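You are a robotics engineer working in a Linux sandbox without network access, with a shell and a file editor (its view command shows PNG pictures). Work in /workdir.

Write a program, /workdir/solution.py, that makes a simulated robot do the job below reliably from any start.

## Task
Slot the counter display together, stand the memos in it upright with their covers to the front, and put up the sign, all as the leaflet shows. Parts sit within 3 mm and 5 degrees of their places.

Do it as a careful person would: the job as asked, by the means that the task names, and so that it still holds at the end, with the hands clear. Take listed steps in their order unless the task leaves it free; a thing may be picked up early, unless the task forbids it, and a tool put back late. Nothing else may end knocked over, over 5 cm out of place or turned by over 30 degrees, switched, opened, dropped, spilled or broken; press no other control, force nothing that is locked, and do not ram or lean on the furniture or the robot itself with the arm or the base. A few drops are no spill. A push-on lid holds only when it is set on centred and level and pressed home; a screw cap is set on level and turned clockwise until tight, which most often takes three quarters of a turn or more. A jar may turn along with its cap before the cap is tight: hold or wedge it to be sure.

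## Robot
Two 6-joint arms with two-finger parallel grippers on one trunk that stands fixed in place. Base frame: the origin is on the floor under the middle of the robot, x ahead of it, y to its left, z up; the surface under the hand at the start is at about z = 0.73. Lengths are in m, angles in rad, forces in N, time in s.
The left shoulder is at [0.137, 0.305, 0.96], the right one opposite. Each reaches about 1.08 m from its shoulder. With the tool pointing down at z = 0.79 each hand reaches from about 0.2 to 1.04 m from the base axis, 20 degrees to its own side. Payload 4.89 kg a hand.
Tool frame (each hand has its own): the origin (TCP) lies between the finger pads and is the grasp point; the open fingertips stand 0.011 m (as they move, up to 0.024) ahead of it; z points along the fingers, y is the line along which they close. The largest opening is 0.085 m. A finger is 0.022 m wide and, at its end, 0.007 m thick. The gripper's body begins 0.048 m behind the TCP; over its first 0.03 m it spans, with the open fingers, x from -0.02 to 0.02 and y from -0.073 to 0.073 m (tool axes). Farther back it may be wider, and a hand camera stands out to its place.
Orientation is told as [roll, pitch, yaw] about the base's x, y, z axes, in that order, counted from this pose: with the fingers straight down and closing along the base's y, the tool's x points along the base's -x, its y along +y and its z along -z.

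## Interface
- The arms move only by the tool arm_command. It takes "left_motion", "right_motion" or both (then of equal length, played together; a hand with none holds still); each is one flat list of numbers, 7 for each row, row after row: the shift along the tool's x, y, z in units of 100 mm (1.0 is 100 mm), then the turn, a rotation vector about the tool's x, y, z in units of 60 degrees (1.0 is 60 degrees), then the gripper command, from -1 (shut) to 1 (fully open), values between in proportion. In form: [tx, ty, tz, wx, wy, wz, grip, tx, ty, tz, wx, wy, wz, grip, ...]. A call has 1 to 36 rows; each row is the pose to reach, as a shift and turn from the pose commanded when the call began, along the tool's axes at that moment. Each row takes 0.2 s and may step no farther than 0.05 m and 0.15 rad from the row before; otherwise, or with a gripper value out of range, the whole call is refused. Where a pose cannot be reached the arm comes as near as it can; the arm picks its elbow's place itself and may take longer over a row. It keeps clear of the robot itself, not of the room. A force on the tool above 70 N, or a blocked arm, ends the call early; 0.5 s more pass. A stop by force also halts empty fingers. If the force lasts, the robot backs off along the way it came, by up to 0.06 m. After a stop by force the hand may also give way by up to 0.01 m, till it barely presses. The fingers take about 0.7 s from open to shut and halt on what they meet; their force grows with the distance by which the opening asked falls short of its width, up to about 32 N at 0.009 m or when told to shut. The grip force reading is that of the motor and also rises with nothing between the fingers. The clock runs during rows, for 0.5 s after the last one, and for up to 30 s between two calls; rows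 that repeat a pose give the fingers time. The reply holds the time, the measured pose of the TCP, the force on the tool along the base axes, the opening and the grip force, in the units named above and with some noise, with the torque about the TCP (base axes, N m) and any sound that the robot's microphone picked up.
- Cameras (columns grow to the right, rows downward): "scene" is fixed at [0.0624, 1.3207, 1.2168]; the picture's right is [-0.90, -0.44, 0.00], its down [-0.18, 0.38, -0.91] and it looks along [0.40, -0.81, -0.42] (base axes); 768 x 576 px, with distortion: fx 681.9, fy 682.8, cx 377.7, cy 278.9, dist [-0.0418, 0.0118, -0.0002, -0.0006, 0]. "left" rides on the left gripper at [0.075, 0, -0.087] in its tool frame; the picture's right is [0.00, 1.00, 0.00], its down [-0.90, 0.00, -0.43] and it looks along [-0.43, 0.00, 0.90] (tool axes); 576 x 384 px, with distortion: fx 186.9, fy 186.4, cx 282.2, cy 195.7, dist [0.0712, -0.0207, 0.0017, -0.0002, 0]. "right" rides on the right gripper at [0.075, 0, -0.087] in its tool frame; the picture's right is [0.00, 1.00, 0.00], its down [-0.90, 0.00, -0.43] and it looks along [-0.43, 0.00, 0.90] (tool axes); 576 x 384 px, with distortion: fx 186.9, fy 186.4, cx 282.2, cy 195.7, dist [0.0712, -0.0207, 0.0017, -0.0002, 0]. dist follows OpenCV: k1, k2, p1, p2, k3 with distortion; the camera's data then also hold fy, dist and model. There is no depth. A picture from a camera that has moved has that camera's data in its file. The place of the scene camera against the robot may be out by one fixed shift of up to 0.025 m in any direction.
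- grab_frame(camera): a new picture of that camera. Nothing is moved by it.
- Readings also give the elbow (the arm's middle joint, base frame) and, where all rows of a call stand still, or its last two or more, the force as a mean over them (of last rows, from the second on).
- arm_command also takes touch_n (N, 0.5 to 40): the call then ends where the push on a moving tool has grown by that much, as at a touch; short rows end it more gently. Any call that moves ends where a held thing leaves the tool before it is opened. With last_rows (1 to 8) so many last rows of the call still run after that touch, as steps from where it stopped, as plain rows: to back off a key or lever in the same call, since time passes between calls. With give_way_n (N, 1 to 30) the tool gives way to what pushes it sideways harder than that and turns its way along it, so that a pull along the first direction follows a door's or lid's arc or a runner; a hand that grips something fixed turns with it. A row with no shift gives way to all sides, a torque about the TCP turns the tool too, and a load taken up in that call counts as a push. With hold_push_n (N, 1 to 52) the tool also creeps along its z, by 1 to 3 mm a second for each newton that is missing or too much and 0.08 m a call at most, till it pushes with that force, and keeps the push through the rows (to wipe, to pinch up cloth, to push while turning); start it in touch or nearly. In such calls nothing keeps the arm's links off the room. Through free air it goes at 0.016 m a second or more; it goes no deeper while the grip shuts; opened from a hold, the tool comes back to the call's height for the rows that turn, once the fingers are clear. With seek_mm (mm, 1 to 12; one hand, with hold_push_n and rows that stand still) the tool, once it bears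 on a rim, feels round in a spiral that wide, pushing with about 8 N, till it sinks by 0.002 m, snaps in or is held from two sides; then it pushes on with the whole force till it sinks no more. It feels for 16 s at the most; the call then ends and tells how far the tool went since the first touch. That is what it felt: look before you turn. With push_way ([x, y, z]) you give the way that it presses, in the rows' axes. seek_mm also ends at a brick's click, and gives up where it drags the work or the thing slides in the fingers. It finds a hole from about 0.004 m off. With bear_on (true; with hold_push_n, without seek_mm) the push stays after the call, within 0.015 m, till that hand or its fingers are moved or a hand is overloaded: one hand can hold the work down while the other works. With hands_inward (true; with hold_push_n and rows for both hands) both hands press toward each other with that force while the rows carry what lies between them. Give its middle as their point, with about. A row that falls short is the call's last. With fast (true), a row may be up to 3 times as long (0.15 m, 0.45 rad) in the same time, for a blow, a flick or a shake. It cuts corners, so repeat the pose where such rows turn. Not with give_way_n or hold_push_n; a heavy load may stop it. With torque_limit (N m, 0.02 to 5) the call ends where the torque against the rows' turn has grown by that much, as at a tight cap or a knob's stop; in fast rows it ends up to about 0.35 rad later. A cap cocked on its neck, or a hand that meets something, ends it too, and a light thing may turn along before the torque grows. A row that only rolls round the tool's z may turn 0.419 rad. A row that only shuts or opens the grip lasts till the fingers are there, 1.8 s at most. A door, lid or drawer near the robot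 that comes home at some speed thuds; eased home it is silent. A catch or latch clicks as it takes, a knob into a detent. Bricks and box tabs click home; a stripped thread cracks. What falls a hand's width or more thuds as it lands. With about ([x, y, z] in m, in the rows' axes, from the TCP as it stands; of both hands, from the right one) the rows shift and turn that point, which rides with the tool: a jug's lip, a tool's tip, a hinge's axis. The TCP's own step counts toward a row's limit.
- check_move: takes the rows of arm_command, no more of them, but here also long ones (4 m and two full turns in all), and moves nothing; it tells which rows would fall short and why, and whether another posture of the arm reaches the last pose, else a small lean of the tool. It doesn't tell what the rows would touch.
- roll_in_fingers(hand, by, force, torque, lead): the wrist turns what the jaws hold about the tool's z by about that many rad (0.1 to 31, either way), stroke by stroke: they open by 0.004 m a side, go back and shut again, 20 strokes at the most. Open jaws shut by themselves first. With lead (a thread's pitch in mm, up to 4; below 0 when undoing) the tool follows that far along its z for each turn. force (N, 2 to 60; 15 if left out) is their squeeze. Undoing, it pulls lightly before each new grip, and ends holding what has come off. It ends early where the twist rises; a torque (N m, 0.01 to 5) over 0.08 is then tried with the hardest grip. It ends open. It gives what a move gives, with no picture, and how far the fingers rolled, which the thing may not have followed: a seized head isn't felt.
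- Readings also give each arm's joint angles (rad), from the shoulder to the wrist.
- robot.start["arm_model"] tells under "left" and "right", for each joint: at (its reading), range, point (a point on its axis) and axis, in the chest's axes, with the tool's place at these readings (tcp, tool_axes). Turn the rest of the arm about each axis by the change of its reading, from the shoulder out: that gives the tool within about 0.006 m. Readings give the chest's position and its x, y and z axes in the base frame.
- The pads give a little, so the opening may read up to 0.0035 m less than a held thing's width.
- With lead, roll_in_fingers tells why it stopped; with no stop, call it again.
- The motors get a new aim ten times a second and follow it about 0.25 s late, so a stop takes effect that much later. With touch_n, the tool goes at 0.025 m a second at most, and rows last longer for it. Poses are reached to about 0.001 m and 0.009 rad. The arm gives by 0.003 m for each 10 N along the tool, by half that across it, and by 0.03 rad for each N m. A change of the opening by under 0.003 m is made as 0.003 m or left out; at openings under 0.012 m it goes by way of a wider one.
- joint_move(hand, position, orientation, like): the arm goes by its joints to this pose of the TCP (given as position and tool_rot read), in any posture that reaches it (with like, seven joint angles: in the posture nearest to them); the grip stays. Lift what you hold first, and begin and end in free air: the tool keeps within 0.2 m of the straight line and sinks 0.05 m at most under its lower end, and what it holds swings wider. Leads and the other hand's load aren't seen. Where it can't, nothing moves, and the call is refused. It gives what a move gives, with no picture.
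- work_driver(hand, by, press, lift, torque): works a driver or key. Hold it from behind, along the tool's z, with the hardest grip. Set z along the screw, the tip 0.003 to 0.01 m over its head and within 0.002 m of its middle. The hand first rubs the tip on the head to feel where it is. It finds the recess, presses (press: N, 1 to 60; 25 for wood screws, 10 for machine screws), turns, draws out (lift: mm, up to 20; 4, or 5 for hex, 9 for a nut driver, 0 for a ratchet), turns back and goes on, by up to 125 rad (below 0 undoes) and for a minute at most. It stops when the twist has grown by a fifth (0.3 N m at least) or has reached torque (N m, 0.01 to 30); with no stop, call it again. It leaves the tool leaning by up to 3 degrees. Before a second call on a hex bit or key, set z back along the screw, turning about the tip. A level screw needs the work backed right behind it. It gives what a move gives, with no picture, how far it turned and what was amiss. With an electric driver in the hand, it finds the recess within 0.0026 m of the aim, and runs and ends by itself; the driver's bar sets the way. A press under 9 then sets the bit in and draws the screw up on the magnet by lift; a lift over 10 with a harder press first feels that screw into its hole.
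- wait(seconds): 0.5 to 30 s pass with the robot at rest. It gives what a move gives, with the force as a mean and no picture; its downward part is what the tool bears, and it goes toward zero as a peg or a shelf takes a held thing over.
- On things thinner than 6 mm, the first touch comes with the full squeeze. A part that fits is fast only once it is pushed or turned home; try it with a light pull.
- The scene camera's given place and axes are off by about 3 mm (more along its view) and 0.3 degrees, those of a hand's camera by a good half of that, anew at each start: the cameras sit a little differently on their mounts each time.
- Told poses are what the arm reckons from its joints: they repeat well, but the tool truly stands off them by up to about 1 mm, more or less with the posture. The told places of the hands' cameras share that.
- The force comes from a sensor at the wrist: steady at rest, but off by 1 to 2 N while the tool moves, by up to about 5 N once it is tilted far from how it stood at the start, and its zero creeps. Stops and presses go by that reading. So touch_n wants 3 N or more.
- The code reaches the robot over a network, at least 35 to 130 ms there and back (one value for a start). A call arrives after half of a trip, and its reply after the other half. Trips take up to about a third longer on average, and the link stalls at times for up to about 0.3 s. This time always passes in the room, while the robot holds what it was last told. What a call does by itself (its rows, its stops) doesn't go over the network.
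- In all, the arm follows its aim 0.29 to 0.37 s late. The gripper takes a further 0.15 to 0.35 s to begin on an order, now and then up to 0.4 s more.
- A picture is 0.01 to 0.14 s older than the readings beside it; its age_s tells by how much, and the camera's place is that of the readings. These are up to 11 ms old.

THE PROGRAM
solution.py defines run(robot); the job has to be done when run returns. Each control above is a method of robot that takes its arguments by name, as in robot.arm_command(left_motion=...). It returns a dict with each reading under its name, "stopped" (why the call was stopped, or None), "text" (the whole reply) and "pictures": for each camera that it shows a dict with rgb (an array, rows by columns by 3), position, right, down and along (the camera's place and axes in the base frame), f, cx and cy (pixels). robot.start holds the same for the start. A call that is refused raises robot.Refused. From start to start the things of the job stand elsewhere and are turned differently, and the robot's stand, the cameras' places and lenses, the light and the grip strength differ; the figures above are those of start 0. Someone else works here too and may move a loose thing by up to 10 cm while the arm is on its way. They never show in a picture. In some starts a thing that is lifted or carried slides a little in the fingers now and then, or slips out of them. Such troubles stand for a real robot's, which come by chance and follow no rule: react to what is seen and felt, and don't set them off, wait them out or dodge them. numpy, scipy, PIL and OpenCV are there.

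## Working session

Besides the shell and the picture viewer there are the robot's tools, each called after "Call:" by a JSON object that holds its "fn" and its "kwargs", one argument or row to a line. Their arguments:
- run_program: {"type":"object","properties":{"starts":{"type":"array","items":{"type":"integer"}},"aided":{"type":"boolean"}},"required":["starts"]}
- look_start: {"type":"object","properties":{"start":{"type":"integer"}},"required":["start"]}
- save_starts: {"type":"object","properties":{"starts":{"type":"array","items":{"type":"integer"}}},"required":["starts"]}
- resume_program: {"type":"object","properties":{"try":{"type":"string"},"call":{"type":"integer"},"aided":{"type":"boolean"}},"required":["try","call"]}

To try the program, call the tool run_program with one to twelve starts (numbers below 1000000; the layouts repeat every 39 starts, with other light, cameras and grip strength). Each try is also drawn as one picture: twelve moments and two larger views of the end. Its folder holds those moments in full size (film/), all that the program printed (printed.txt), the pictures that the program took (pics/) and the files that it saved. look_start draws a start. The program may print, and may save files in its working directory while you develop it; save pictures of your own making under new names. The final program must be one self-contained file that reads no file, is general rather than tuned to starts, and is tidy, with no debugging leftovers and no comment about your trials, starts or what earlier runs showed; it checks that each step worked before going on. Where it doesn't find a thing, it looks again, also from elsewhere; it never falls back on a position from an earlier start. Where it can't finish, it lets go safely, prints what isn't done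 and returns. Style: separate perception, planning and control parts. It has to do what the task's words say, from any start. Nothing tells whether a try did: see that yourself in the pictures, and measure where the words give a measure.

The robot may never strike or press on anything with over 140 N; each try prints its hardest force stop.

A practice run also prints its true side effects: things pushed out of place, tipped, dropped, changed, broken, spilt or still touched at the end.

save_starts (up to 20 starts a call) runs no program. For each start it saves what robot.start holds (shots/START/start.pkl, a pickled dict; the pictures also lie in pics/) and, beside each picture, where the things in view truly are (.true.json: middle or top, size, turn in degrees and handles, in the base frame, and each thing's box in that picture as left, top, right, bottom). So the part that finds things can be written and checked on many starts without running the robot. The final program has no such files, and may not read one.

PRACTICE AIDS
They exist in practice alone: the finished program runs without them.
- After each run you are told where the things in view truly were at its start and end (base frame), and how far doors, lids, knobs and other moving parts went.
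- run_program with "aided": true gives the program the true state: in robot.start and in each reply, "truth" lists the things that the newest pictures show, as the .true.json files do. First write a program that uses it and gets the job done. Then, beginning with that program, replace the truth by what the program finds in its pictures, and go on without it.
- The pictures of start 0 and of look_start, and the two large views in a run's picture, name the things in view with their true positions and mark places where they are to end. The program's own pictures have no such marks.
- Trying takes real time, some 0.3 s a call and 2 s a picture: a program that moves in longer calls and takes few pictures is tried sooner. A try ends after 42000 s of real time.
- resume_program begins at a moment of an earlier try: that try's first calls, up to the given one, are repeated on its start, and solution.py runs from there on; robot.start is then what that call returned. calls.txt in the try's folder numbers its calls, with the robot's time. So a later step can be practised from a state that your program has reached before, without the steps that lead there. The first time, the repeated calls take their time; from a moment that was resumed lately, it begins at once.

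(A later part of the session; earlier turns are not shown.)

View /workdir/v/a.jpg

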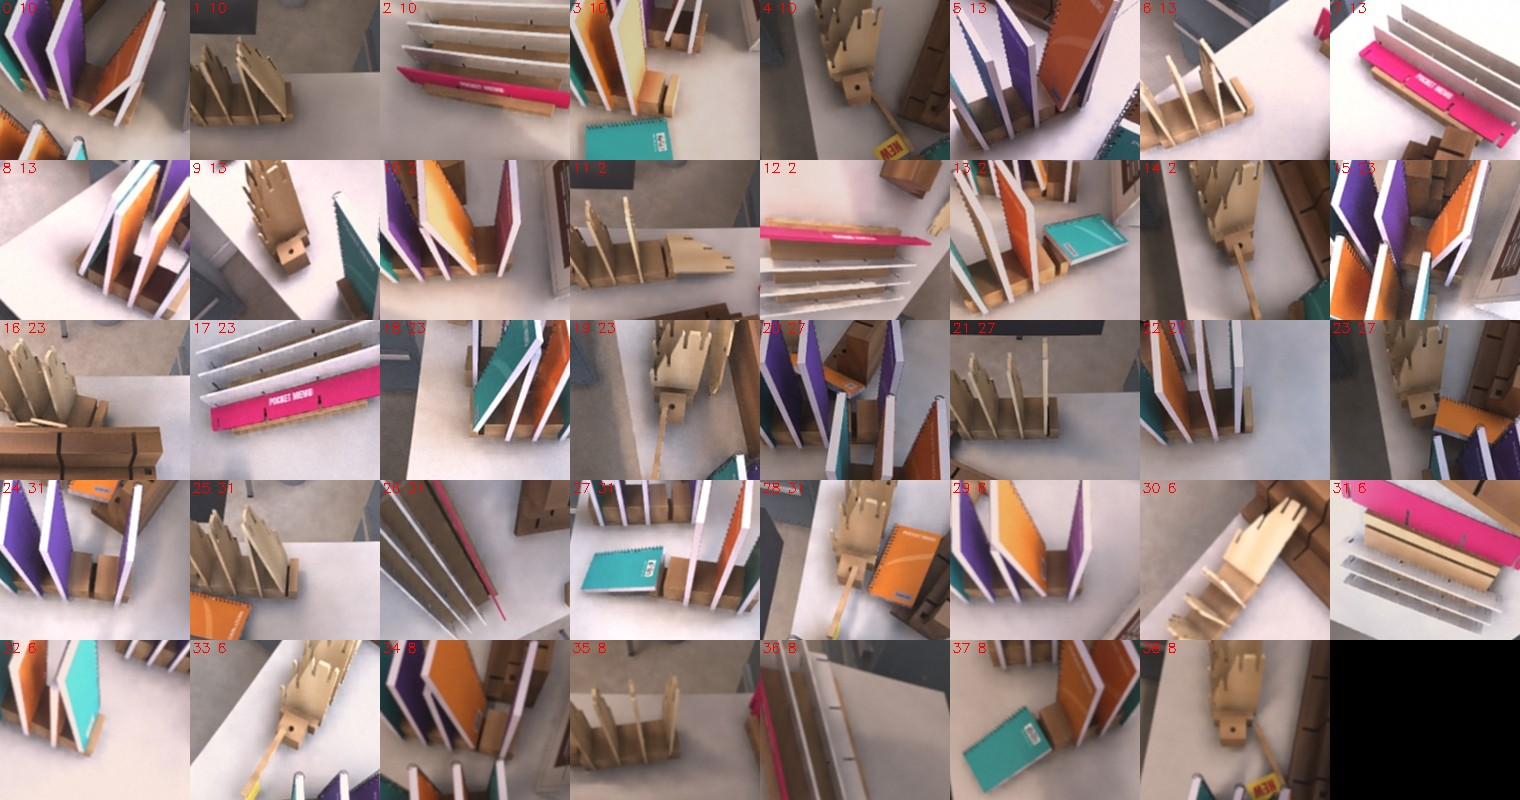

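```bash
cd /workdir && cat build.sh && wc -l src/*.py && ls
```

```text
#!/bin/sh
# dev build (with notes and log); "final" strips the note lines and the harness
cd /workdir
if [ "$1" = final ]; then cat src/[a-z]_*.py | grep -v '^ *note(' > solution.py; else cat src/[a-z]_*.py state.py harness.py > solution.py; fi
python3 -m py_compile solution.py && wc -l solution.py
   260 src/a_geometry.py
   240 src/b_kit.py
   239 src/c_vision.py
    83 src/d_survey.py
   214 src/e_scene.py
   427 src/f_planning.py
   155 src/g_control.py
   598 src/h_job.py
    85 src/kin.py
  2301 total
__pycache__
build.sh
cam.py
crop.py
dv.py
e_tmp.py
ed.py
ev.sh
fingers.pkl
ft.py
harness.py
leaf0.pkl
leaf1.pkl
lib0.py
lib1.py
map.py
meas.py
memo_faces.pkl
mkres.py
nn.sh
o1.txt
o2.txt
pics
replay_state.py
runs
sheet.py
shots
show.py
solution.py
src
src_v1
src_v2
src_v3
src_v4
src_v5
src_v6
src_v7
start0
state.py
t1.pkl
t1.py
t10.py
t11.py
t12.py
t13.py
t14.py
t15.py
t16.py
t2.py
t20.py
t21.py
t22.py
t23.py
t24.py
t25.py
t26.py
t27.py
t3.py
t30.py
t31.py
t32.py
t33.py
t34.py
t35.py
t36.py
t37.py
t38.py
t39.py
t4.py
t40.py
t41.py
t42.py
t43.py
t44.py
t4dbg.py
t5.py
t6.py
t7.py
t8.py
t9.py
t9b.py
tr.py
v
x_base.py
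x_drop.py
x_go.py
x_rail.py
x_scan.py
```

```bash
cd /workdir && cat src/a_geometry.py src/b_kit.py
```

```text
"""Slot the counter display together, stand the memos in it and put up the sign.

The file has five parts: geometry, the kit, perception, planning and control.
Lengths are in metres, except in the kit's drawings, which are in millimetres.
"""
import itertools
from collections import namedtuple
from functools import cached_property, lru_cache

import cv2
import numpy as np
from scipy.spatial.transform import Rotation

# ======================================================================================
# Geometry
# ======================================================================================

MM = 0.001
DEG = np.pi / 180
UP = np.array([0.0, 0.0, 1.0])
FINGERS_DOWN = np.diag([-1.0, 1.0, -1.0])
inv = np.linalg.inv
norm = np.linalg.norm


def unit(v):
    v = np.asarray(v, float)
    return v / np.maximum(norm(v, axis=-1, keepdims=True), 1e-12)


def wrap(angle):
    return (angle + np.pi) % (2 * np.pi) - np.pi


def pose(place=(0, 0, 0), turn=(0, 0, 0)):
    """A 4 x 4 pose from a place and a rotation vector or matrix."""
    turn = np.asarray(turn, float)
    T = np.eye(4)
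    T[:3, :3] = turn if turn.ndim == 2 else Rotation.from_rotvec(turn).as_matrix()
    T[:3, 3] = place
    return T


def standing(x, y, z, yaw=0.0):
    return pose((x, y, z), (0, 0, yaw))


def twist(T):
    """The shift and the rotation vector of a pose, as six numbers."""
    return np.r_[T[:3, 3], Rotation.from_matrix(T[:3, :3]).as_rotvec()]


def untwist(six):
    return pose(six[:3], six[3:])


def spread(x=0.0, y=0.0, z=0.0, roll=0.0, pitch=0.0, yaw=0.0):
    """How far a pose may be off, along and about its own axes, in millimetres and degrees."""
    return np.array([x * MM, y * MM, z * MM, roll * DEG, pitch * DEG, yaw * DEG])


def shifted(T, by):
    return pose(by) @ T


def carry(T, points):
    return np.asarray(points) @ T[:3, :3].T + T[:3, 3]


def heading(T):
    return np.arctan2(T[1, 0], T[0, 0])


def line(start, end, step, turn_step=0.14):
    """Poses along the straight way from start (left out) to end."""
    shift = end[:3, 3] - start[:3, 3]
    turn = twist(inv(start) @ end)[3:]
    count = int(max(1, np.ceil(norm(shift) / step - 1e-6), np.ceil(norm(turn) / turn_step)))
    return [shifted(start @ pose(turn=turn * k / count), shift * k / count) for k in range(1, count + 1)]


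class Boxes:
    """A set of oriented boxes: what hides things from a camera and what a hand must avoid."""

    def __init__(self, frames=(), halves=()):
        self.frames = np.array(frames, float).reshape(-1, 4, 4)
        self.halves = np.array(halves, float).reshape(-1, 3)

    @staticmethod
    def drawn(*spans):
        """Boxes given as (x0, x1, y0, y1, z0, z1) in millimetres."""
        spans = np.array(spans, float).reshape(-1, 3, 2) * MM
        return Boxes([pose(s.mean(1)) for s in spans], abs(spans[..., 1] - spans[..., 0]) / 2)

    @staticmethod
    def bars(starts, ends, across, halves):
        """Boxes that run from point to point, with the given half widths."""
        along = unit(ends - starts)
        side = unit(np.cross(along, across))
        frames = np.zeros(along.shape[:-1] + (4, 4))
        frames[..., :3, :] = np.stack([np.cross(side, along), side, along, (starts + ends) / 2], -1)
        frames[..., 3, 3] = 1
        length = norm(ends - starts, axis=-1)[..., None] / 2
        return Boxes(frames, np.concatenate([np.broadcast_to(halves, length.shape[:-1] + (2,)), length], -1))

    @staticmethod
    def join(sets):
        sets = [Boxes()] + list(sets)
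        return Boxes(np.concatenate([s.frames for s in sets]), np.concatenate([s.halves for s in sets]))

    def at(self, T):
        """These boxes at a pose, or at each of several poses."""
        frames = np.asarray(T).reshape(-1, 1, 4, 4) @ self.frames
        return Boxes(frames, np.tile(self.halves, (len(frames), 1)))

    def grown(self, by):
        return Boxes(self.frames, np.maximum(self.halves + by, 1e-5))

    def corners(self):
        signs = np.array(list(itertools.product((-1, 1), repeat=3)))
        local = signs * self.halves[:, None]
        return (local @ self.frames[:, :3, :3].transpose(0, 2, 1) + self.frames[:, None, :3, 3]).reshape(-1, 3)

    def gaps(self, other, enough=0.05):
        """Each box's least distance to other boxes (below zero where they overlap), up to enough."""
        span, other_span = ((abs(b.frames[:, :3, :3]) @ b.halves[..., None])[..., 0] for b in (self, other))
        near = np.ones((len(span), len(other_span)), bool)
        for k in range(3):
            near &= abs(other.frames[:, k, 3] - self.frames[:, k, 3, None]) < span[:, k, None] + other_span[:, k] + enough
        least, pairs = np.full(len(span), float(enough)), np.argwhere(near)
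        for first in range(0, len(pairs), 20000):
            i, j = pairs[first:first + 20000].T
            np.minimum.at(least, i, self._apart(self.frames[i], self.halves[i], other.frames[j], other.halves[j]))
        return least

    @staticmethod
    def _apart(frames, halves, other_frames, other_halves):
        """For pairs of boxes, the widest gap along any of the axes that may separate them."""
        a, b = frames[:, :3, :3].transpose(0, 2, 1), other_frames[:, :3, :3].transpose(0, 2, 1)
        crossed = np.cross(a[:, :, None], b[:, None]).reshape(-1, 9, 3)
        crossed = np.where(norm(crossed, axis=-1, keepdims=True) > 1e-3, unit(crossed), a[:, :1])
        axes = np.concatenate([a, b, crossed], 1)
        reach = (abs(axes @ frames[:, :3, :3]) @ halves[..., None]
                 + abs(axes @ other_frames[:, :3, :3]) @ other_halves[..., None])
        return (abs(axes @ (other_frames[:, :3, 3:] - frames[:, :3, 3:])) - reach).max(1)[:, 0]

    def gap(self, other, enough=0.05):
        return self.gaps(other, enough).min(initial=enough)

    def gaps_at(self, poses, other, enough=0.05):
        """The gap to other boxes with these boxes at each of several poses."""
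        return self.at(poses).gaps(other, enough).reshape(-1, len(self.frames)).min(1, initial=enough)

    def hide(self, eye, points):
        """Which points are hidden from the eye by one of the boxes."""
        hidden = np.zeros(len(points), bool)
        rays = points - eye
        length = norm(rays, axis=1)
        for T, half in zip(self.frames, self.halves):
            middle = T[:3, 3] - eye
            ahead = rays @ middle / length
            near = np.nonzero((middle @ middle - ahead ** 2 < half @ half) & ~hidden)[0]
            if len(near):
                origin, way = -middle @ T[:3, :3], rays[near] @ T[:3, :3] + 1e-12
                a, b = (-half - origin) / way, (half - origin) / way
                enter, leave = np.minimum(a, b).max(1), np.maximum(a, b).min(1)
                hidden[near] = (enter < leave) & (enter < 1) & (leave > 0)
        return hidden


class Arm:
    """Closed-form kinematics of one arm, in the posture that it has at the start."""

    JOINTS = [0, 1, 3, 4, 5, 6]
    LINK_HALVES = np.array([0.062, 0.06, 0.045, 0.045, 0.045, 0.042])

    def __init__(self, model, chest):
        point = np.array(model["point"])[self.JOINTS] + chest
        axis = unit(np.array(model["axis"])[self.JOINTS])
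        tool = pose(np.array(model["tcp"]) + chest, np.array(model["tool_axes"]).T)
        side, along = axis[1], tool[:3, 2]
        self.limits = np.array(model["range"])[self.JOINTS]
        self.foot = point[0]
        self.hand = (tool[:3, 3] - point[4]) @ along
        wrist = tool[:3, 3] - self.hand * along
        self.upper, self.fore, self.link = (
            norm(np.cross(v, side)) for v in (point[2] - point[1], point[3] - point[2], wrist - point[3]))
        self.offset = (wrist - self.foot) @ side
        ways = [UP, side, side, side, np.cross(along, side), along]
        self.signs = np.sign([a @ w for a, w in zip(axis, ways)])
        self.zero = np.array(model["at"])[self.JOINTS] - self.signs * self._angles(tool)

    def _angles(self, T):
        along = T[..., :3, 2]
        wrist = T[..., :3, 3] - self.hand * along - self.foot
        with np.errstate(invalid="ignore"):
            swing = (np.arctan2(wrist[..., 1], wrist[..., 0])
                     - np.arcsin(self.offset / norm(wrist[..., :2], axis=-1)))
            ahead = np.stack([np.cos(swing), np.sin(swing), 0 * swing], -1)
            side = np.cross(UP, ahead)
            link = unit(np.cross(along, side))
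            end = wrist - self.link * link
            r, h = (end * ahead).sum(-1), end[..., 2]
            stretch = (r * r + h * h - self.upper ** 2 - self.fore ** 2) / (2 * self.upper * self.fore)
            elbow = np.arccos(np.where(stretch < 1.01, np.minimum(stretch, 1), np.nan))
        shoulder = np.arctan2(r, h) - np.arctan2(self.fore * np.sin(elbow), self.upper + self.fore * np.cos(elbow))
        pitch = np.arctan2((link * ahead).sum(-1), link[..., 2]) - shoulder - elbow
        lean = np.arctan2((along * side).sum(-1), (along * np.cross(side, link)).sum(-1))
        x = T[..., :3, 0]
        roll = np.arctan2(-(x * np.cross(along, link)).sum(-1), -(x * link).sum(-1))
        return np.stack([swing, shoulder, elbow, pitch, lean, roll], -1)

    def joints(self, T):
        """The joint angles for tool poses; not a number where out of reach."""
        middle = self.limits.mean(1)
        return middle + wrap(self.zero + self.signs * self._angles(np.asarray(T)) - middle)

    def lean(self, q):
        """How far the tool leans out of the arm's plane. The wrist is singular at a right angle."""
        return q[..., 4] - self.zero[4]

    def room(self, q, post):
        """How far the upper arm and the elbow stay from an upright post."""
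        swing, shoulder = np.moveaxis((q - self.zero) * self.signs, -1, 0)[:2]
        (x, y), cos, sin = post - self.foot[:2], np.cos(swing), np.sin(swing)
        spans = (x * cos + y * sin, self.upper * np.sin(shoulder)), (y * cos - x * sin, self.offset)
        return np.hypot(*(at - np.clip(at, np.minimum(end, 0), np.maximum(end, 0)) for at, end in spans))

    def _chain(self, q):
        swing, shoulder, elbow, pitch, lean, roll = np.moveaxis((q - self.zero) * self.signs, -1, 0)[..., None]
        ahead = np.concatenate([np.cos(swing), np.sin(swing), 0 * swing], -1)
        side = np.cross(UP, ahead)
        upper, fore, link = (np.sin(a) * ahead + np.cos(a) * UP
                             for a in (shoulder, shoulder + elbow, shoulder + elbow + pitch))
        along = np.cos(lean) * np.cross(side, link) + np.sin(lean) * side
        x = -np.cos(roll) * link - np.sin(roll) * np.cross(along, link)
        bend = self.foot + self.upper * upper
        end = bend + self.fore * fore
        across = self.offset * side
        wrist = end + across + self.link * link
        return (self.foot + across, bend + across, bend, end, end + across, wrist), x, along

    def tool(self, q):
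        """The tool poses for joint angles."""
        chain, x, along = self._chain(q)
        T = np.zeros(q.shape[:-1] + (4, 4))
        T[..., :3, :] = np.stack([x, np.cross(along, x), along, chain[-1] + self.hand * along], -1)
        T[..., 3, 3] = 1
        return T

    def links(self, q):
        """The arm's links as boxes, for one posture or several."""
        chain, _, along = self._chain(q)
        points = np.stack(chain + (chain[-1] + 0.1 * along,), -2)
        starts, ends = points[..., :-1, :], points[..., 1:, :]
        beyond = unit(ends - starts) * self.LINK_HALVES[:, None]
        return Boxes.bars(starts - beyond, ends + beyond * [[1], [1], [1], [1], [1], [0]],
                          np.array([0.01, 0.02, 1.0]), np.c_[self.LINK_HALVES, self.LINK_HALVES])


# ======================================================================================
# The kit: shapes of its parts, and their places as the leaflet shows them.
# A part's frame: x along its face, y through it from front to back, z up from its foot.
# ======================================================================================

TABLE_Z = 0.73
X, Y, Z = np.eye(3)


class Shape:
    """Solid boxes, sampled edges (each with the normals of its two faces) and coloured marks."""

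    def __init__(self, name, *spans):
        self.name = name
        self.boxes = Boxes.drawn(*spans)
        self.edges = np.zeros((0, 4, 3))
        self.marks = []

    def edge(self, a, b, face, other_face, spacing=4.0):
        a, b = np.array(a, float), np.array(b, float)
        count = int(round(norm(b - a) / spacing))
        rows = [[(a + (b - a) * (k + 0.5) / count) * MM, unit(b - a), face, other_face] for k in range(count)]
        self.edges = np.concatenate([self.edges, np.reshape(rows, (-1, 4, 3))])
        return self

    def prism(self, outline, low, high, axis=1, spacing=4.0):
        """The edges of an anticlockwise outline that is drawn out along one axis."""
        def point(uv, w):
            return np.insert(np.array(uv, float), axis, w)

        ends = list(zip(outline, outline[1:] + outline[:1]))
        rims = [unit(point((b[1] - a[1], a[0] - b[0]), 0)) for a, b in ends]
        for k, (a, b) in enumerate(ends):
            for w, sign in ((low, -1), (high, 1)):
                self.edge(point(a, w), point(b, w), rims[k], point((0, 0), sign), spacing)
            if rims[k] @ rims[k - 1] < 0.8:
                self.edge(point(a, low), point(a, high), rims[k], rims[k - 1], spacing)
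        return self

    def block(self, x0, x1, y0, y1, z0, z1, spacing=4.0):
        return self.prism([(x0, z0), (x1, z0), (x1, z1), (x0, z1)], y0, y1, spacing=spacing)

    def mark(self, look, xs, ys, z, weight=1.0):
        """Points with this look from wherever they are seen (or seldom, with a weight below 0).

        A look is a colour, or "edge": one along x, or with a weight below 0 one along y.
        """
        self.marks.append((look, np.array(list(itertools.product(xs, ys, [z])), float) * MM, weight))
        return self


SLOTS_X = (-132, -44, 44, 132)
RAILS_YZ = ((-28.5, 12), (-9.5, 42), (9.5, 72), (28.5, 72))
POCKETS_X = (-88, 0, 88)
POCKETS_YZ = ((-19, 12), (0, 42), (19, 72))
SIGN_XYZ = (154, 0, 16)
TOP_STEP_Y = 25.8
COLUMNS = ("orange", "teal", "purple")


def base_shape():
    end, side, low, high, slot, wall, hole = 164, 44.3, -11.7, 7.3, 2.3, 36.8, 4.3
    shape = Shape("base", (-end, end, -side, side, 0, 12), (-end, end, low, side, 0, 42),
                  (-end, end, high, side, 0, 72))
    shape.prism([(-side, 0), (side, 0), (side, 72), (high, 72), (high, 42), (low, 42), (low, 12), (-side, 12)],
                -end, end, axis=0, spacing=6)
    stairs = [(-wall, 12), (low, 12), (low, 42), (high, 42), (high, 72), (wall, 72)]
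    for x in SLOTS_X:
        for (a, b), face in zip(zip(stairs, stairs[1:]), itertools.cycle((Z, -Y))):
            for sign in (-1, 1):
                shape.edge((x + sign * slot, *a), (x + sign * slot, *b), face, face, 2.5)
        for y, z in (stairs[0], stairs[-1]):
            shape.edge((x - 1, y, z), (x + 1, y, z), Z, Z, 1)
    x, y = SIGN_XYZ[:2]
    for sign in (-1, 1):
        shape.edge((x + sign * hole, y - 3, 42), (x + sign * hole, y + 3, 42), Z, Z, 1.5)
        shape.edge((x - 3, y + sign * hole, 42), (x + 3, y + sign * hole, 42), Z, Z, 1.5)
    along = range(-156, 157, 24)
    shape.mark("walnut", along, (14, 37), 72).mark("walnut", along, (-37, 0, 37), 12)
    shape.mark("walnut", along, (52,), 72, -0.4).mark("walnut", along, (-52,), 12, -0.4)
    shape.mark("walnut", (-172, 172), (14, 37), 72, -0.3).mark("walnut", (-172, 172), (-37, -14), 12, -0.3)
    return shape.mark("edge", along, (side,), 72, 0.6).mark("edge", along, (-side,), 12, 0.4)


def upright_shape():
    shape = Shape("upright", (-36.5, -26, -2, 2, 0, 28), (-36.5, -31, -2, 2, 0, 46), (-26, -7, -2, 2, 0, 58),
                  (-20, -12, -2, 2, 0, 70), (-7, 36.5, -2, 2, 0, 88), (2, 36.5, -2, 2, 0, 106))
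    shape.mark("birch", (-20, 0, 15, 30), (0,), 40).mark("birch", (5, 20, 32), (0,), 84)
    shape.mark("birch", (-46, 46), (0,), 40, -0.5).mark("edge", (8, 20, 32), (0,), 106, 0.6)
    return shape.prism([
        (-35.5, 0), (35.5, 0), (36.5, 1), (36.5, 104.3), (35, 106), (32.3, 106), (30.8, 104.3), (30.8, 88),
        (26.2, 88), (26.2, 104.3), (24.7, 106), (13.3, 106), (11.8, 104.3), (11.8, 88), (7.2, 88), (7.2, 103),
        (5.5, 105.7), (-6, 80), (-7.2, 74), (-7.2, 58), (-11.8, 58), (-11.8, 73), (-13.5, 75.7), (-25, 50),
        (-26.2, 44), (-26.2, 28), (-30.8, 28), (-30.8, 44.3), (-32.3, 46), (-35, 46), (-36.5, 44.3), (-36.5, 1),
    ], -2, 2, spacing=3)


def rail_shape(name, colour):
    outline = [(-144, 40), (-144, 1.5), (-142.5, 0)]
    for x in SLOTS_X:
        outline += [(x - 3.8, 0), (x - 2.3, 1.5), (x - 2.3, 20), (x + 2.3, 20), (x + 2.3, 1.5), (x + 3.8, 0)]
    shape = Shape(name, (-144, 144, -2, 2, 0, 40))
    shape.prism(outline + [(142.5, 0), (144, 1.5), (144, 40)], -2, 2, spacing=4.5)
    for sign in (-1, 1):
        shape.edge((sign * 144, -1, 40), (sign * 144, 1, 40), Z, sign * X, 0.7)
    along = range(-135, 136, 30)
    shape.mark("edge", along, (0,), 40).mark(colour, along, (0,), 24, 3.0 if colour == "crimson" else 0.3)
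    return shape.mark("crimson", (-155, 155), (0,), 24, -0.5)


def memo_shape():
    shape = Shape("memo", (-40.5, 40.5, -4, 4, 0, 127))
    shape.block(-35.5, 40.5, -4, 4, 0, 127)
    shape.mark("cover", (-25, 0, 30), (0,), 84).mark("cover", (-50, 50), (0,), 106, -0.4)
    shape.mark("edge", (-30, -10, 10, 33), (0,), 127).mark("plain", (-25, 0, 30), (0,), 127, 0.4)
    return shape.edge((40.5, -2.5, 127), (40.5, 2.5, 127), Z, X, 1)


def sign_shape():
    shape = Shape("sign", (-4, 4, -4, 4, 0, 122), (4, 54, -1, 1, 84, 120))
    shape.block(-4, 4, -4, 4, 0, 122, 3)
    return shape.block(4, 54, -1, 1, 84, 120, 3).mark("yellow", (15, 30, 45), (0,), 104)


def leaflet_shape():
    """An A3 sheet that leans back by 30 degrees on its stand."""
    slope, face = np.array([0, 0.5, 0.866]), np.array([0, -0.866, 0.5])
    shape = Shape("leaflet", (-210, 210, 10, 190, 0, 6))
    sheet = Boxes.bars(np.zeros((1, 3)), 300 * MM * slope[None], X, np.array([210, 2]) * MM).at(pose(-3 * MM * face))
    shape.boxes = Boxes.join([shape.boxes, sheet])
    corners = [-210 * X, 210 * X, 210 * X + 297 * slope, -210 * X + 297 * slope]
    for a, b in zip(corners, corners[1:] + corners[:1]):
        shape.edge(a, b, face, face, 8)
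    panels = (-165, -135, -65, -35, 35, 65, 135, 165)
    for xs, up, weight in ((panels, 218, 1), (panels, 135, 1), ((-130, -100, -75, 20, 90, 160), 48, 1),
                           ((-200, -185, -25, -5, 200), 48, -0.7), ((-203, -100, 0, 97, 203), 135, -0.7)):
        shape.mark("dark", xs, (up * slope[1],), up * slope[2], weight)
    return shape.mark("edge", range(-200, 201, 40), (297 * slope[1],), 297 * slope[2])


def rack_shape(name, slots, width, *spans):
    """A wooden rack with slots of this width across its first block."""
    shape = Shape(name, *spans)
    for span in spans:
        x0, x1, y0, y1, _, top = span
        shape.block(*span, spacing=6).mark("wood", (x0 + 8, 0, x1 - 8), (y0 + 8, y1 - 8), top, 0.5)
    x0, x1, _, _, _, top = spans[0]
    for y, side in itertools.product(slots, (-0.5, 0.5)):
        shape.edge((x0, y + side * width, top), (x1, y + side * width, top), Z, Z, 8)
    return shape


BASE, UPRIGHT, MEMO, SIGN, LEAFLET = base_shape(), upright_shape(), memo_shape(), sign_shape(), leaflet_shape()
NAME_RAIL, RAIL = rail_shape("name rail", "crimson"), rail_shape("rail", "plain")
UPRIGHT_SLOTS, RAIL_SLOTS = (60, 20, -20, -60), (-54, -18, 18, 54)
LONG_SLOTS, SHORT_SLOTS = (-84, -42, 0, 42, 84), (-63, -21, 21, 63)
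UPRIGHT_RACK = rack_shape("upright rack", UPRIGHT_SLOTS, 4.6, (-31.6, 31.6, -76.4, 76.4, 0, 22),
                          (-20, 20, -112, -76.4, 0, 30.2))
RAIL_RACK = rack_shape("rail rack", RAIL_SLOTS, 4.8, (-109.2, 109.2, -70, 70, 0, 18.8))
LONG_RACK = rack_shape("long memo rack", LONG_SLOTS, 9, (-29.8, 29.8, -102.4, 102.4, 0, 30))
SHORT_RACK = rack_shape("short memo rack", SHORT_SLOTS, 9, (-29.8, 29.8, -81.4, 81.4, 0, 30))

TITLES = {MEMO: (range(-20, 21, 2), range(106, 127), 5), NAME_RAIL: (range(-36, 37, 3), range(18, 40), 8)}
RACK_PLAY = {UPRIGHT: spread(0.8, 0.4, 0.1, 1.2, 0.1, 0.3), SIGN: spread(0.7, 0.7, 0.3, 2.5, 2.5, 4),
             NAME_RAIL: spread(1, 0.4, 0.1, 2, 0.03, 0.2), RAIL: spread(1, 0.4, 0.1, 2, 0.03, 0.2),
             MEMO: spread(1, 0.6, 0.1, 1.2, 0.1, 0.5)}
RACK_SEATS = {
    UPRIGHT_RACK: [(UPRIGHT, standing(0, y * MM, 6 * MM)) for y in UPRIGHT_SLOTS]
    + [(SIGN, standing(0, -96.5 * MM, 8.5 * MM, -90 * DEG))],
    RAIL_RACK: [(NAME_RAIL if y < -50 else RAIL, standing(0, y * MM, 6 * MM)) for y in RAIL_SLOTS],
    LONG_RACK: [(MEMO, standing(0, y * MM, 6 * MM)) for y in LONG_SLOTS],
    SHORT_RACK: [(MEMO, standing(0, y * MM, 6 * MM)) for y in SHORT_SLOTS],
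}


WIDEST = 0.085
CAMERA_PLACE = np.array([0.075, 0, -0.087])


def finger_tip(opening):
    """How far the fingertips stand ahead of the TCP, in millimetres."""
    return 24 - 57 + np.sqrt(57 ** 2 - (opening / MM / 2 - 6.2) ** 2)


def gripper_boxes(opening, with_camera=True):
    """The gripper in the tool frame."""
    w, tip = opening / MM / 2, finger_tip(opening)
    spans = [(-20, 20, -25, 25, -75, -48), (-30, 30, -43, 43, -95, -68), (-39, 39, -39, 39, -145, -88),
             (-57, -28, -18, 18, -120, -78)]
    if with_camera:
        spans += [(30, 101, -16, 16, -132, -96), (78, 96, -16, 16, -96, -82)]
    starts, ends, halves = [], [], []
    for s in (-1, 1):
        spans += [(-11, 11, s * w, s * (w + 6.5), tip - 37.5, tip),
                  (-7.5, 7.5, s * w, s * (w + 13.3), tip - 45, tip - 6)]
        inner, outer = (0, s * (w + 7), tip - 44), (0, s * (w + 24), tip - 50)
        starts += [inner, outer, inner]
        ends += [(0, s * 13, -77), (0, s * (58 + w / 4), -72 - w / 2.5), outer]
        halves += [(19.5, 7), (14, 7.5), (8, 6)]
    starts, ends = np.array(starts) * MM, np.array(ends) * MM
    beyond = unit(ends - starts) * 6 * MM
    return Boxes.join([Boxes.drawn(*spans), Boxes.bars(starts - beyond, ends + beyond, X, np.array(halves) * MM)])


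def gripper_outline():
    """Edges of the wide open gripper that its own camera sees against the room: pads, inner links and body."""
    shape = Shape("gripper")
    ends = (((10.3, 43.6, 7.4), (10.3, 49, 8)), ((10.3, 49.5, 6.6), (10.3, 49.5, 1.6)),
            ((-10.8, 42.6, 3.5), (-10.8, 42.6, -24.5)), ((-4.7, 41.9, 8.6), (8.3, 41.9, 8.6)),
            ((18.9, 29, -50.4), (18.9, 20.4, -60.4)), ((10.6, 9, -49.4), (10.6, 14, -49.4)))
    for (a, b), side in itertools.product(ends, (-1, 1)):
        shape.edge(np.multiply(a, (1, side, 1)), np.multiply(b, (1, side, 1)), X, -Z, 1)
    return shape


class Body:
    """A thing in the room: its shape, its pose on whatever carries it, and its play about its seat there."""

    def __init__(self, shape, local, parent=None, play=None):
        self.shape, self.local, self.parent = shape, local, parent
        self.seat, self.play = local, play
        self.colour = None

    @property
    def pose(self):
        return self.local if self.parent is None else self.parent.pose @ self.local

    @property
    def boxes(self):
        return self.shape.boxes.at(self.pose)

    def lineage(self):
        return [self] + (self.parent.lineage() if self.parent else [])

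    def hand_to(self, parent, play, seat=None):
        """Change what carries this body, leaving it where it is."""
        self.local = self.pose if parent is None else inv(parent.pose) @ self.pose
        self.parent, self.play, self.seat = parent, play, self.local if seat is None else seat
```

```bash
cd /workdir && cat src/c_vision.py
```

```text
# ======================================================================================
# Perception
# ======================================================================================

class Mount:
    """The correction to a camera's told pose (local), which lies within its play round a first guess (seat).

    A firm one belongs to the hand that does the work: things are measured against it.
    """

    def __init__(self, play, seat=np.eye(4), firm=False):
        self.local = self.seat = seat
        self.play, self.firm = play, firm


class View:
    """One picture with its camera, and the robot's own parts as they stood when it was taken."""

    def __init__(self, picture, mount, robot_boxes):
        axes = np.array([picture["right"], picture["down"], picture["along"]], float).T
        self.told = pose(picture["position"], Rotation.from_matrix(axes).as_matrix())
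        self.focal = np.array([picture["f"], picture.get("fy", picture["f"])], float)
        self.centre = np.array([picture["cx"], picture["cy"]]) - 0.5
        self.dist = np.array(picture.get("dist", np.zeros(5)), float)
        self.mount, self.robot_boxes = mount, robot_boxes
        self.rgb = np.asarray(picture["rgb"], np.uint8)
        self.size = np.array(self.rgb.shape[1::-1])
        self.corner = 1.05 * norm(self.size / 2 / self.focal)
        mix = np.array([[0.3, 0.5, 0.2], [1.0, -1.0, 0.0], [0.4, 0.4, -0.8]], np.float32)
        self.tones = cv2.transform(np.log(self.rgb.astype(np.float32) + 25), mix)
        self.tones[..., 1:] = cv2.GaussianBlur(self.tones[..., 1:], (0, 0), 0.6)

    @property
    def pose(self):
        return self.told @ self.mount.local

    @cached_property
    def hues(self):
        """Lightness, red over green and yellow over blue, as logarithms, with the bright parts as white."""
        logs = np.log(self.rgb.astype(np.float32) + 8)
        light = logs.mean(2)
        white = (light >= np.percentile(light, 60)) & (self.rgb.max(2) < 250)
        cast = np.median((logs - light[..., None])[white], 0) if white.any() else 0
        mix = np.array([[1 / 3, 1 / 3, 1 / 3], [1, -1, 0], [0.5, 0.5, -1]], np.float32)
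        return cv2.transform(logs - np.float32(cast + np.percentile(light, 85)), mix)

    def project(self, points):
        """The pixels of points; far outside the picture for those that are out of view."""
        T = self.pose
        q = (points - T[:3, 3]) @ T[:3, :3]
        depth = np.maximum(q[..., 2], 1e-4)
        x, y = q[..., 0] / depth, q[..., 1] / depth
        r = x * x + y * y
        k1, k2, p1, p2, k3 = self.dist
        scale = 1 + r * (k1 + r * (k2 + r * k3))
        bent = np.stack([x * scale + 2 * p1 * x * y + p2 * (r + 2 * x * x),
                         y * scale + p1 * (r + 2 * y * y) + 2 * p2 * x * y], -1)
        return np.where(r[..., None] < self.corner ** 2, bent * self.focal + self.centre, -1000.0)

    def inside(self, pixels, margin=3):
        return ((pixels > margin) & (pixels < self.size - 1 - margin)).all(-1)

    def sees(self, points, boxes):
        """Which points are in the picture and hidden neither by the boxes nor by the robot."""
        seen = self.inside(self.project(points))
        for hiding in (self.robot_boxes, boxes):
            seen[seen] = ~hiding.hide(self.pose[:3, 3], points[seen])
        return seen

    @staticmethod
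    def sample(image, pixels):
        grid = pixels.astype(np.float32).reshape(len(pixels), -1, 2)
        values = cv2.remap(image, grid[..., 0], grid[..., 1], cv2.INTER_LINEAR, borderMode=cv2.BORDER_REPLICATE)
        return values.reshape(pixels.shape[:-1] + image.shape[2:])


class Trace:
    """The edge samples of one body that one view can see, and what the picture shows across them."""

    STEP = 0.5
    FAINT = 0.05

    def __init__(self, view, body, hiding):
        self.view, self.body = view, body
        T = body.pose
        edges = body.shape.edges
        points = carry(T, edges[:, 0])
        sight = unit(view.pose[:3, 3] - points)
        turned = edges[:, 1:] @ T[:3, :3].T
        facing = (turned[:, 1:] * sight[:, None]).sum(-1).max(1) > 0.03
        facing &= abs((turned[:, 0] * sight).sum(-1)) < 0.99
        facing[facing] = view.sees(points[facing] + 0.001 * sight[facing], hiding)
        self.edges = edges[facing]

    def look(self, reach):
        """Project the samples, and measure the contrast along each one's normal, so many pixels far."""
        view, T = self.view, self.body.pose
        self.points = carry(T, self.edges[:, 0])
        self.pixels = view.project(self.points)
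        slopes = (view.project(self.points[:, None] + 1e-4 * np.eye(3)) - self.pixels[:, None]) / 1e-4
        along = unit(np.einsum("ni,nij->nj", self.edges[:, 1] @ T[:3, :3].T, slopes))
        self.normal = along[:, ::-1] * (1, -1)
        self.gain = np.einsum("nij,nj->ni", slopes, self.normal)
        offsets = np.arange(-reach - 1.5, reach + 1.6, self.STEP)
        across = self.pixels[:, None] + offsets[:, None] * self.normal[:, None]
        tones = sum(view.sample(view.tones, across + side * along[:, None]) for side in (-0.8, 0, 0.8)) / 3
        tones = tones[:, 2:] + 2 * tones[:, 1:-1] + tones[:, :-2]
        self.contrast = norm(tones[:, 2:] - tones[:, :-2], axis=-1) / 4
        self.offsets = offsets[2:-2]

    def peaks(self):
        c = self.contrast
        top = (c[:, 1:-1] >= c[:, :-2]) & (c[:, 1:-1] > c[:, 2:])
        bend = np.maximum(2 * c[:, 1:-1] - c[:, :-2] - c[:, 2:], 1e-9)
        at = self.offsets[1:-1] + self.STEP * np.clip((c[:, 2:] - c[:, :-2]) / (2 * bend), -0.5, 0.5)
        strength = c[:, 1:-1] ** 2 / (c[:, 1:-1] ** 2 + self.FAINT ** 2)
        return at, strength * top

    def nearest(self, width):
        """For each sample the offset of the likeliest edge in the picture, and the trust in it."""
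        at, strength = self.peaks()
        trust = strength * np.exp(-0.5 * (at / width) ** 2)
        pick = np.arange(len(at)), trust.argmax(1)
        return at[pick], trust[pick]

    def rewards(self, width):
        """For each sample and each offset, how near a clear edge it lies."""
        strength = self.peaks()[1].astype(np.float32)
        table = strength.copy()
        for k in range(1, min(int(2.5 * width / self.STEP) + 1, strength.shape[1])):
            fade = np.float32(np.exp(-0.5 * (k * self.STEP / width) ** 2))
            table[:, k:] = np.maximum(table[:, k:], fade * strength[:, :-k])
            table[:, :-k] = np.maximum(table[:, :-k], fade * strength[:, k:])
        return table

    def leverage(self, frame):
        """Pixels along each normal for a shift along, and a turn about, the axes of a frame."""
        R = frame[:3, :3]
        return np.c_[self.gain @ R, np.cross(self.points - frame[:3, 3], self.gain) @ R]

    def swell(self):
        """Pixels along each normal by which a part may look thicker than it is. The fit allows for that."""
        return 0.3 * MM * (self.gain @ self.body.pose[:3, 1]) * np.sign(self.edges[:, 0, 1])


Match = namedtuple("Match", "share count")


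class Fitter:
    """Moves bodies, and corrects cameras, until the bodies' edges lie on those in the pictures."""

    def __init__(self, bodies):
        self.bodies = bodies

    def traces(self, views, bodies):
        shown = list(dict.fromkeys(list(self.bodies) + list(bodies)))
        boxes = {b: b.boxes for b in shown}
        traces = []
        for body in bodies:
            hiding = Boxes.join(boxes[b].grown(-0.0004 if b is body else 0.0002) for b in shown)
            traces += [Trace(view, body, hiding) for view in views]
        return [t for t in traces if len(t.edges)]

    def match(self, views, bodies):
        """The share of the bodies' visible edges that the pictures bear out, and their number."""
        trust = [np.zeros(0)]
        for trace in self.traces(views, bodies):
            trace.look(2)
            trust.append(trace.nearest(0.8)[1])
        trust = np.concatenate(trust)
        return Match(trust.sum() / max(len(trust), 1), len(trust))

    def search(self, views, bodies, mover, span, pivot=np.eye(4), tries=6000):
        """Shift and turn the mover, within the span, to where the bodies' edges fit best."""
        traces = self.traces(views, bodies)
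        if not traces:
            return
        free = np.nonzero(span)[0]
        levers = []
        for trace in traces:
            trace.look(1)
            frame = trace.view.pose if isinstance(mover, Mount) else mover.pose @ pivot
            levers.append(trace.leverage(frame)[:, free] * span[free] * (-1 if isinstance(mover, Mount) else 1))
        lever = np.concatenate(levers)
        pixels = np.maximum(np.percentile(abs(lever), 85, axis=0), 0.3)
        step = max(0.7, (np.prod(2 * pixels + 1) / tries) ** (1 / len(free)))
        reach = int(min(60, np.percentile(abs(lever).sum(1), 95) + 3))
        tables = []
        for trace in traces:
            trace.look(reach)
            tables.append(trace.rewards(0.75 * step))
        table = np.concatenate(tables)
        table = np.pad(table - table.mean(1, keepdims=True), ((0, 0), (1, 1)))
        grid = np.array(list(itertools.product(*(np.linspace(-1, 1, 2 * int(np.ceil(p / step)) + 1) for p in pixels))))
        rows = np.arange(0, len(table), max(1, len(table) // 1200))
        index = (grid @ lever[rows].T / Trace.STEP + table.shape[1] / 2).astype(np.int32)
        score = table[rows, np.clip(index, 0, table.shape[1] - 1)].sum(1)
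        move = np.zeros(6)
        move[free] = grid[np.argmax(score * (1 - 0.03 * (grid ** 2).sum(1)))] * span[free]
        mover.local = mover.local @ pivot @ untwist(move) @ inv(pivot)
        if step > 1.0:
            finer = np.zeros(6)
            finer[free] = span[free] * np.minimum(1, 1.6 * step / pixels)
            self.search(views, bodies, mover, finer, pivot, tries)

    def refine(self, views, bodies, movers, homes=None, widths=(1.5, 1.0, 0.7, 0.7)):
        """Least squares over the movers (bodies or mounts), each with a spread.

        The spread counts from a mover's entry in homes, or else from where it is now.
        Returns how far each mover may still be off.
        """
        homes = {m: (homes or {}).get(m, m.local) for m in movers}
        slots = {m: slice(6 * k, 6 * k + 6) for k, m in enumerate(movers)}
        prior = np.diag(1 / (np.concatenate(list(movers.values())) ** 2 + 1e-14))
        traces = self.traces(views, bodies)
        for width in widths:
            normal = prior.copy()
            pull = -prior @ np.concatenate([twist(inv(homes[m]) @ m.local) for m in movers])
            for trace in traces:
                trace.look(3)
                offset, trust = trace.nearest(width)
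                lever = np.zeros((len(offset), len(pull)))
                for mover in trace.body.lineage():
                    if mover in slots:
                        lever[:, slots[mover]] = trace.leverage(mover.pose)
                if trace.view.mount in slots:
                    lever[:, slots[trace.view.mount]] = -trace.leverage(trace.view.pose)
                weight, swell = trust / 0.6 ** 2, trace.swell()
                weighted = lever.T * weight
                weighted -= np.outer(weighted @ swell, weight * swell) / (weight @ swell ** 2 + 1)
                normal += weighted @ lever
                pull += weighted @ offset
            step = np.linalg.solve(normal, pull)
            for mover in movers:
                mover.local = mover.local @ untwist(step[slots[mover]])
        doubts = np.sqrt(np.diag(inv(normal)))
        return {m: doubts[slots[m]] for m in movers}
```

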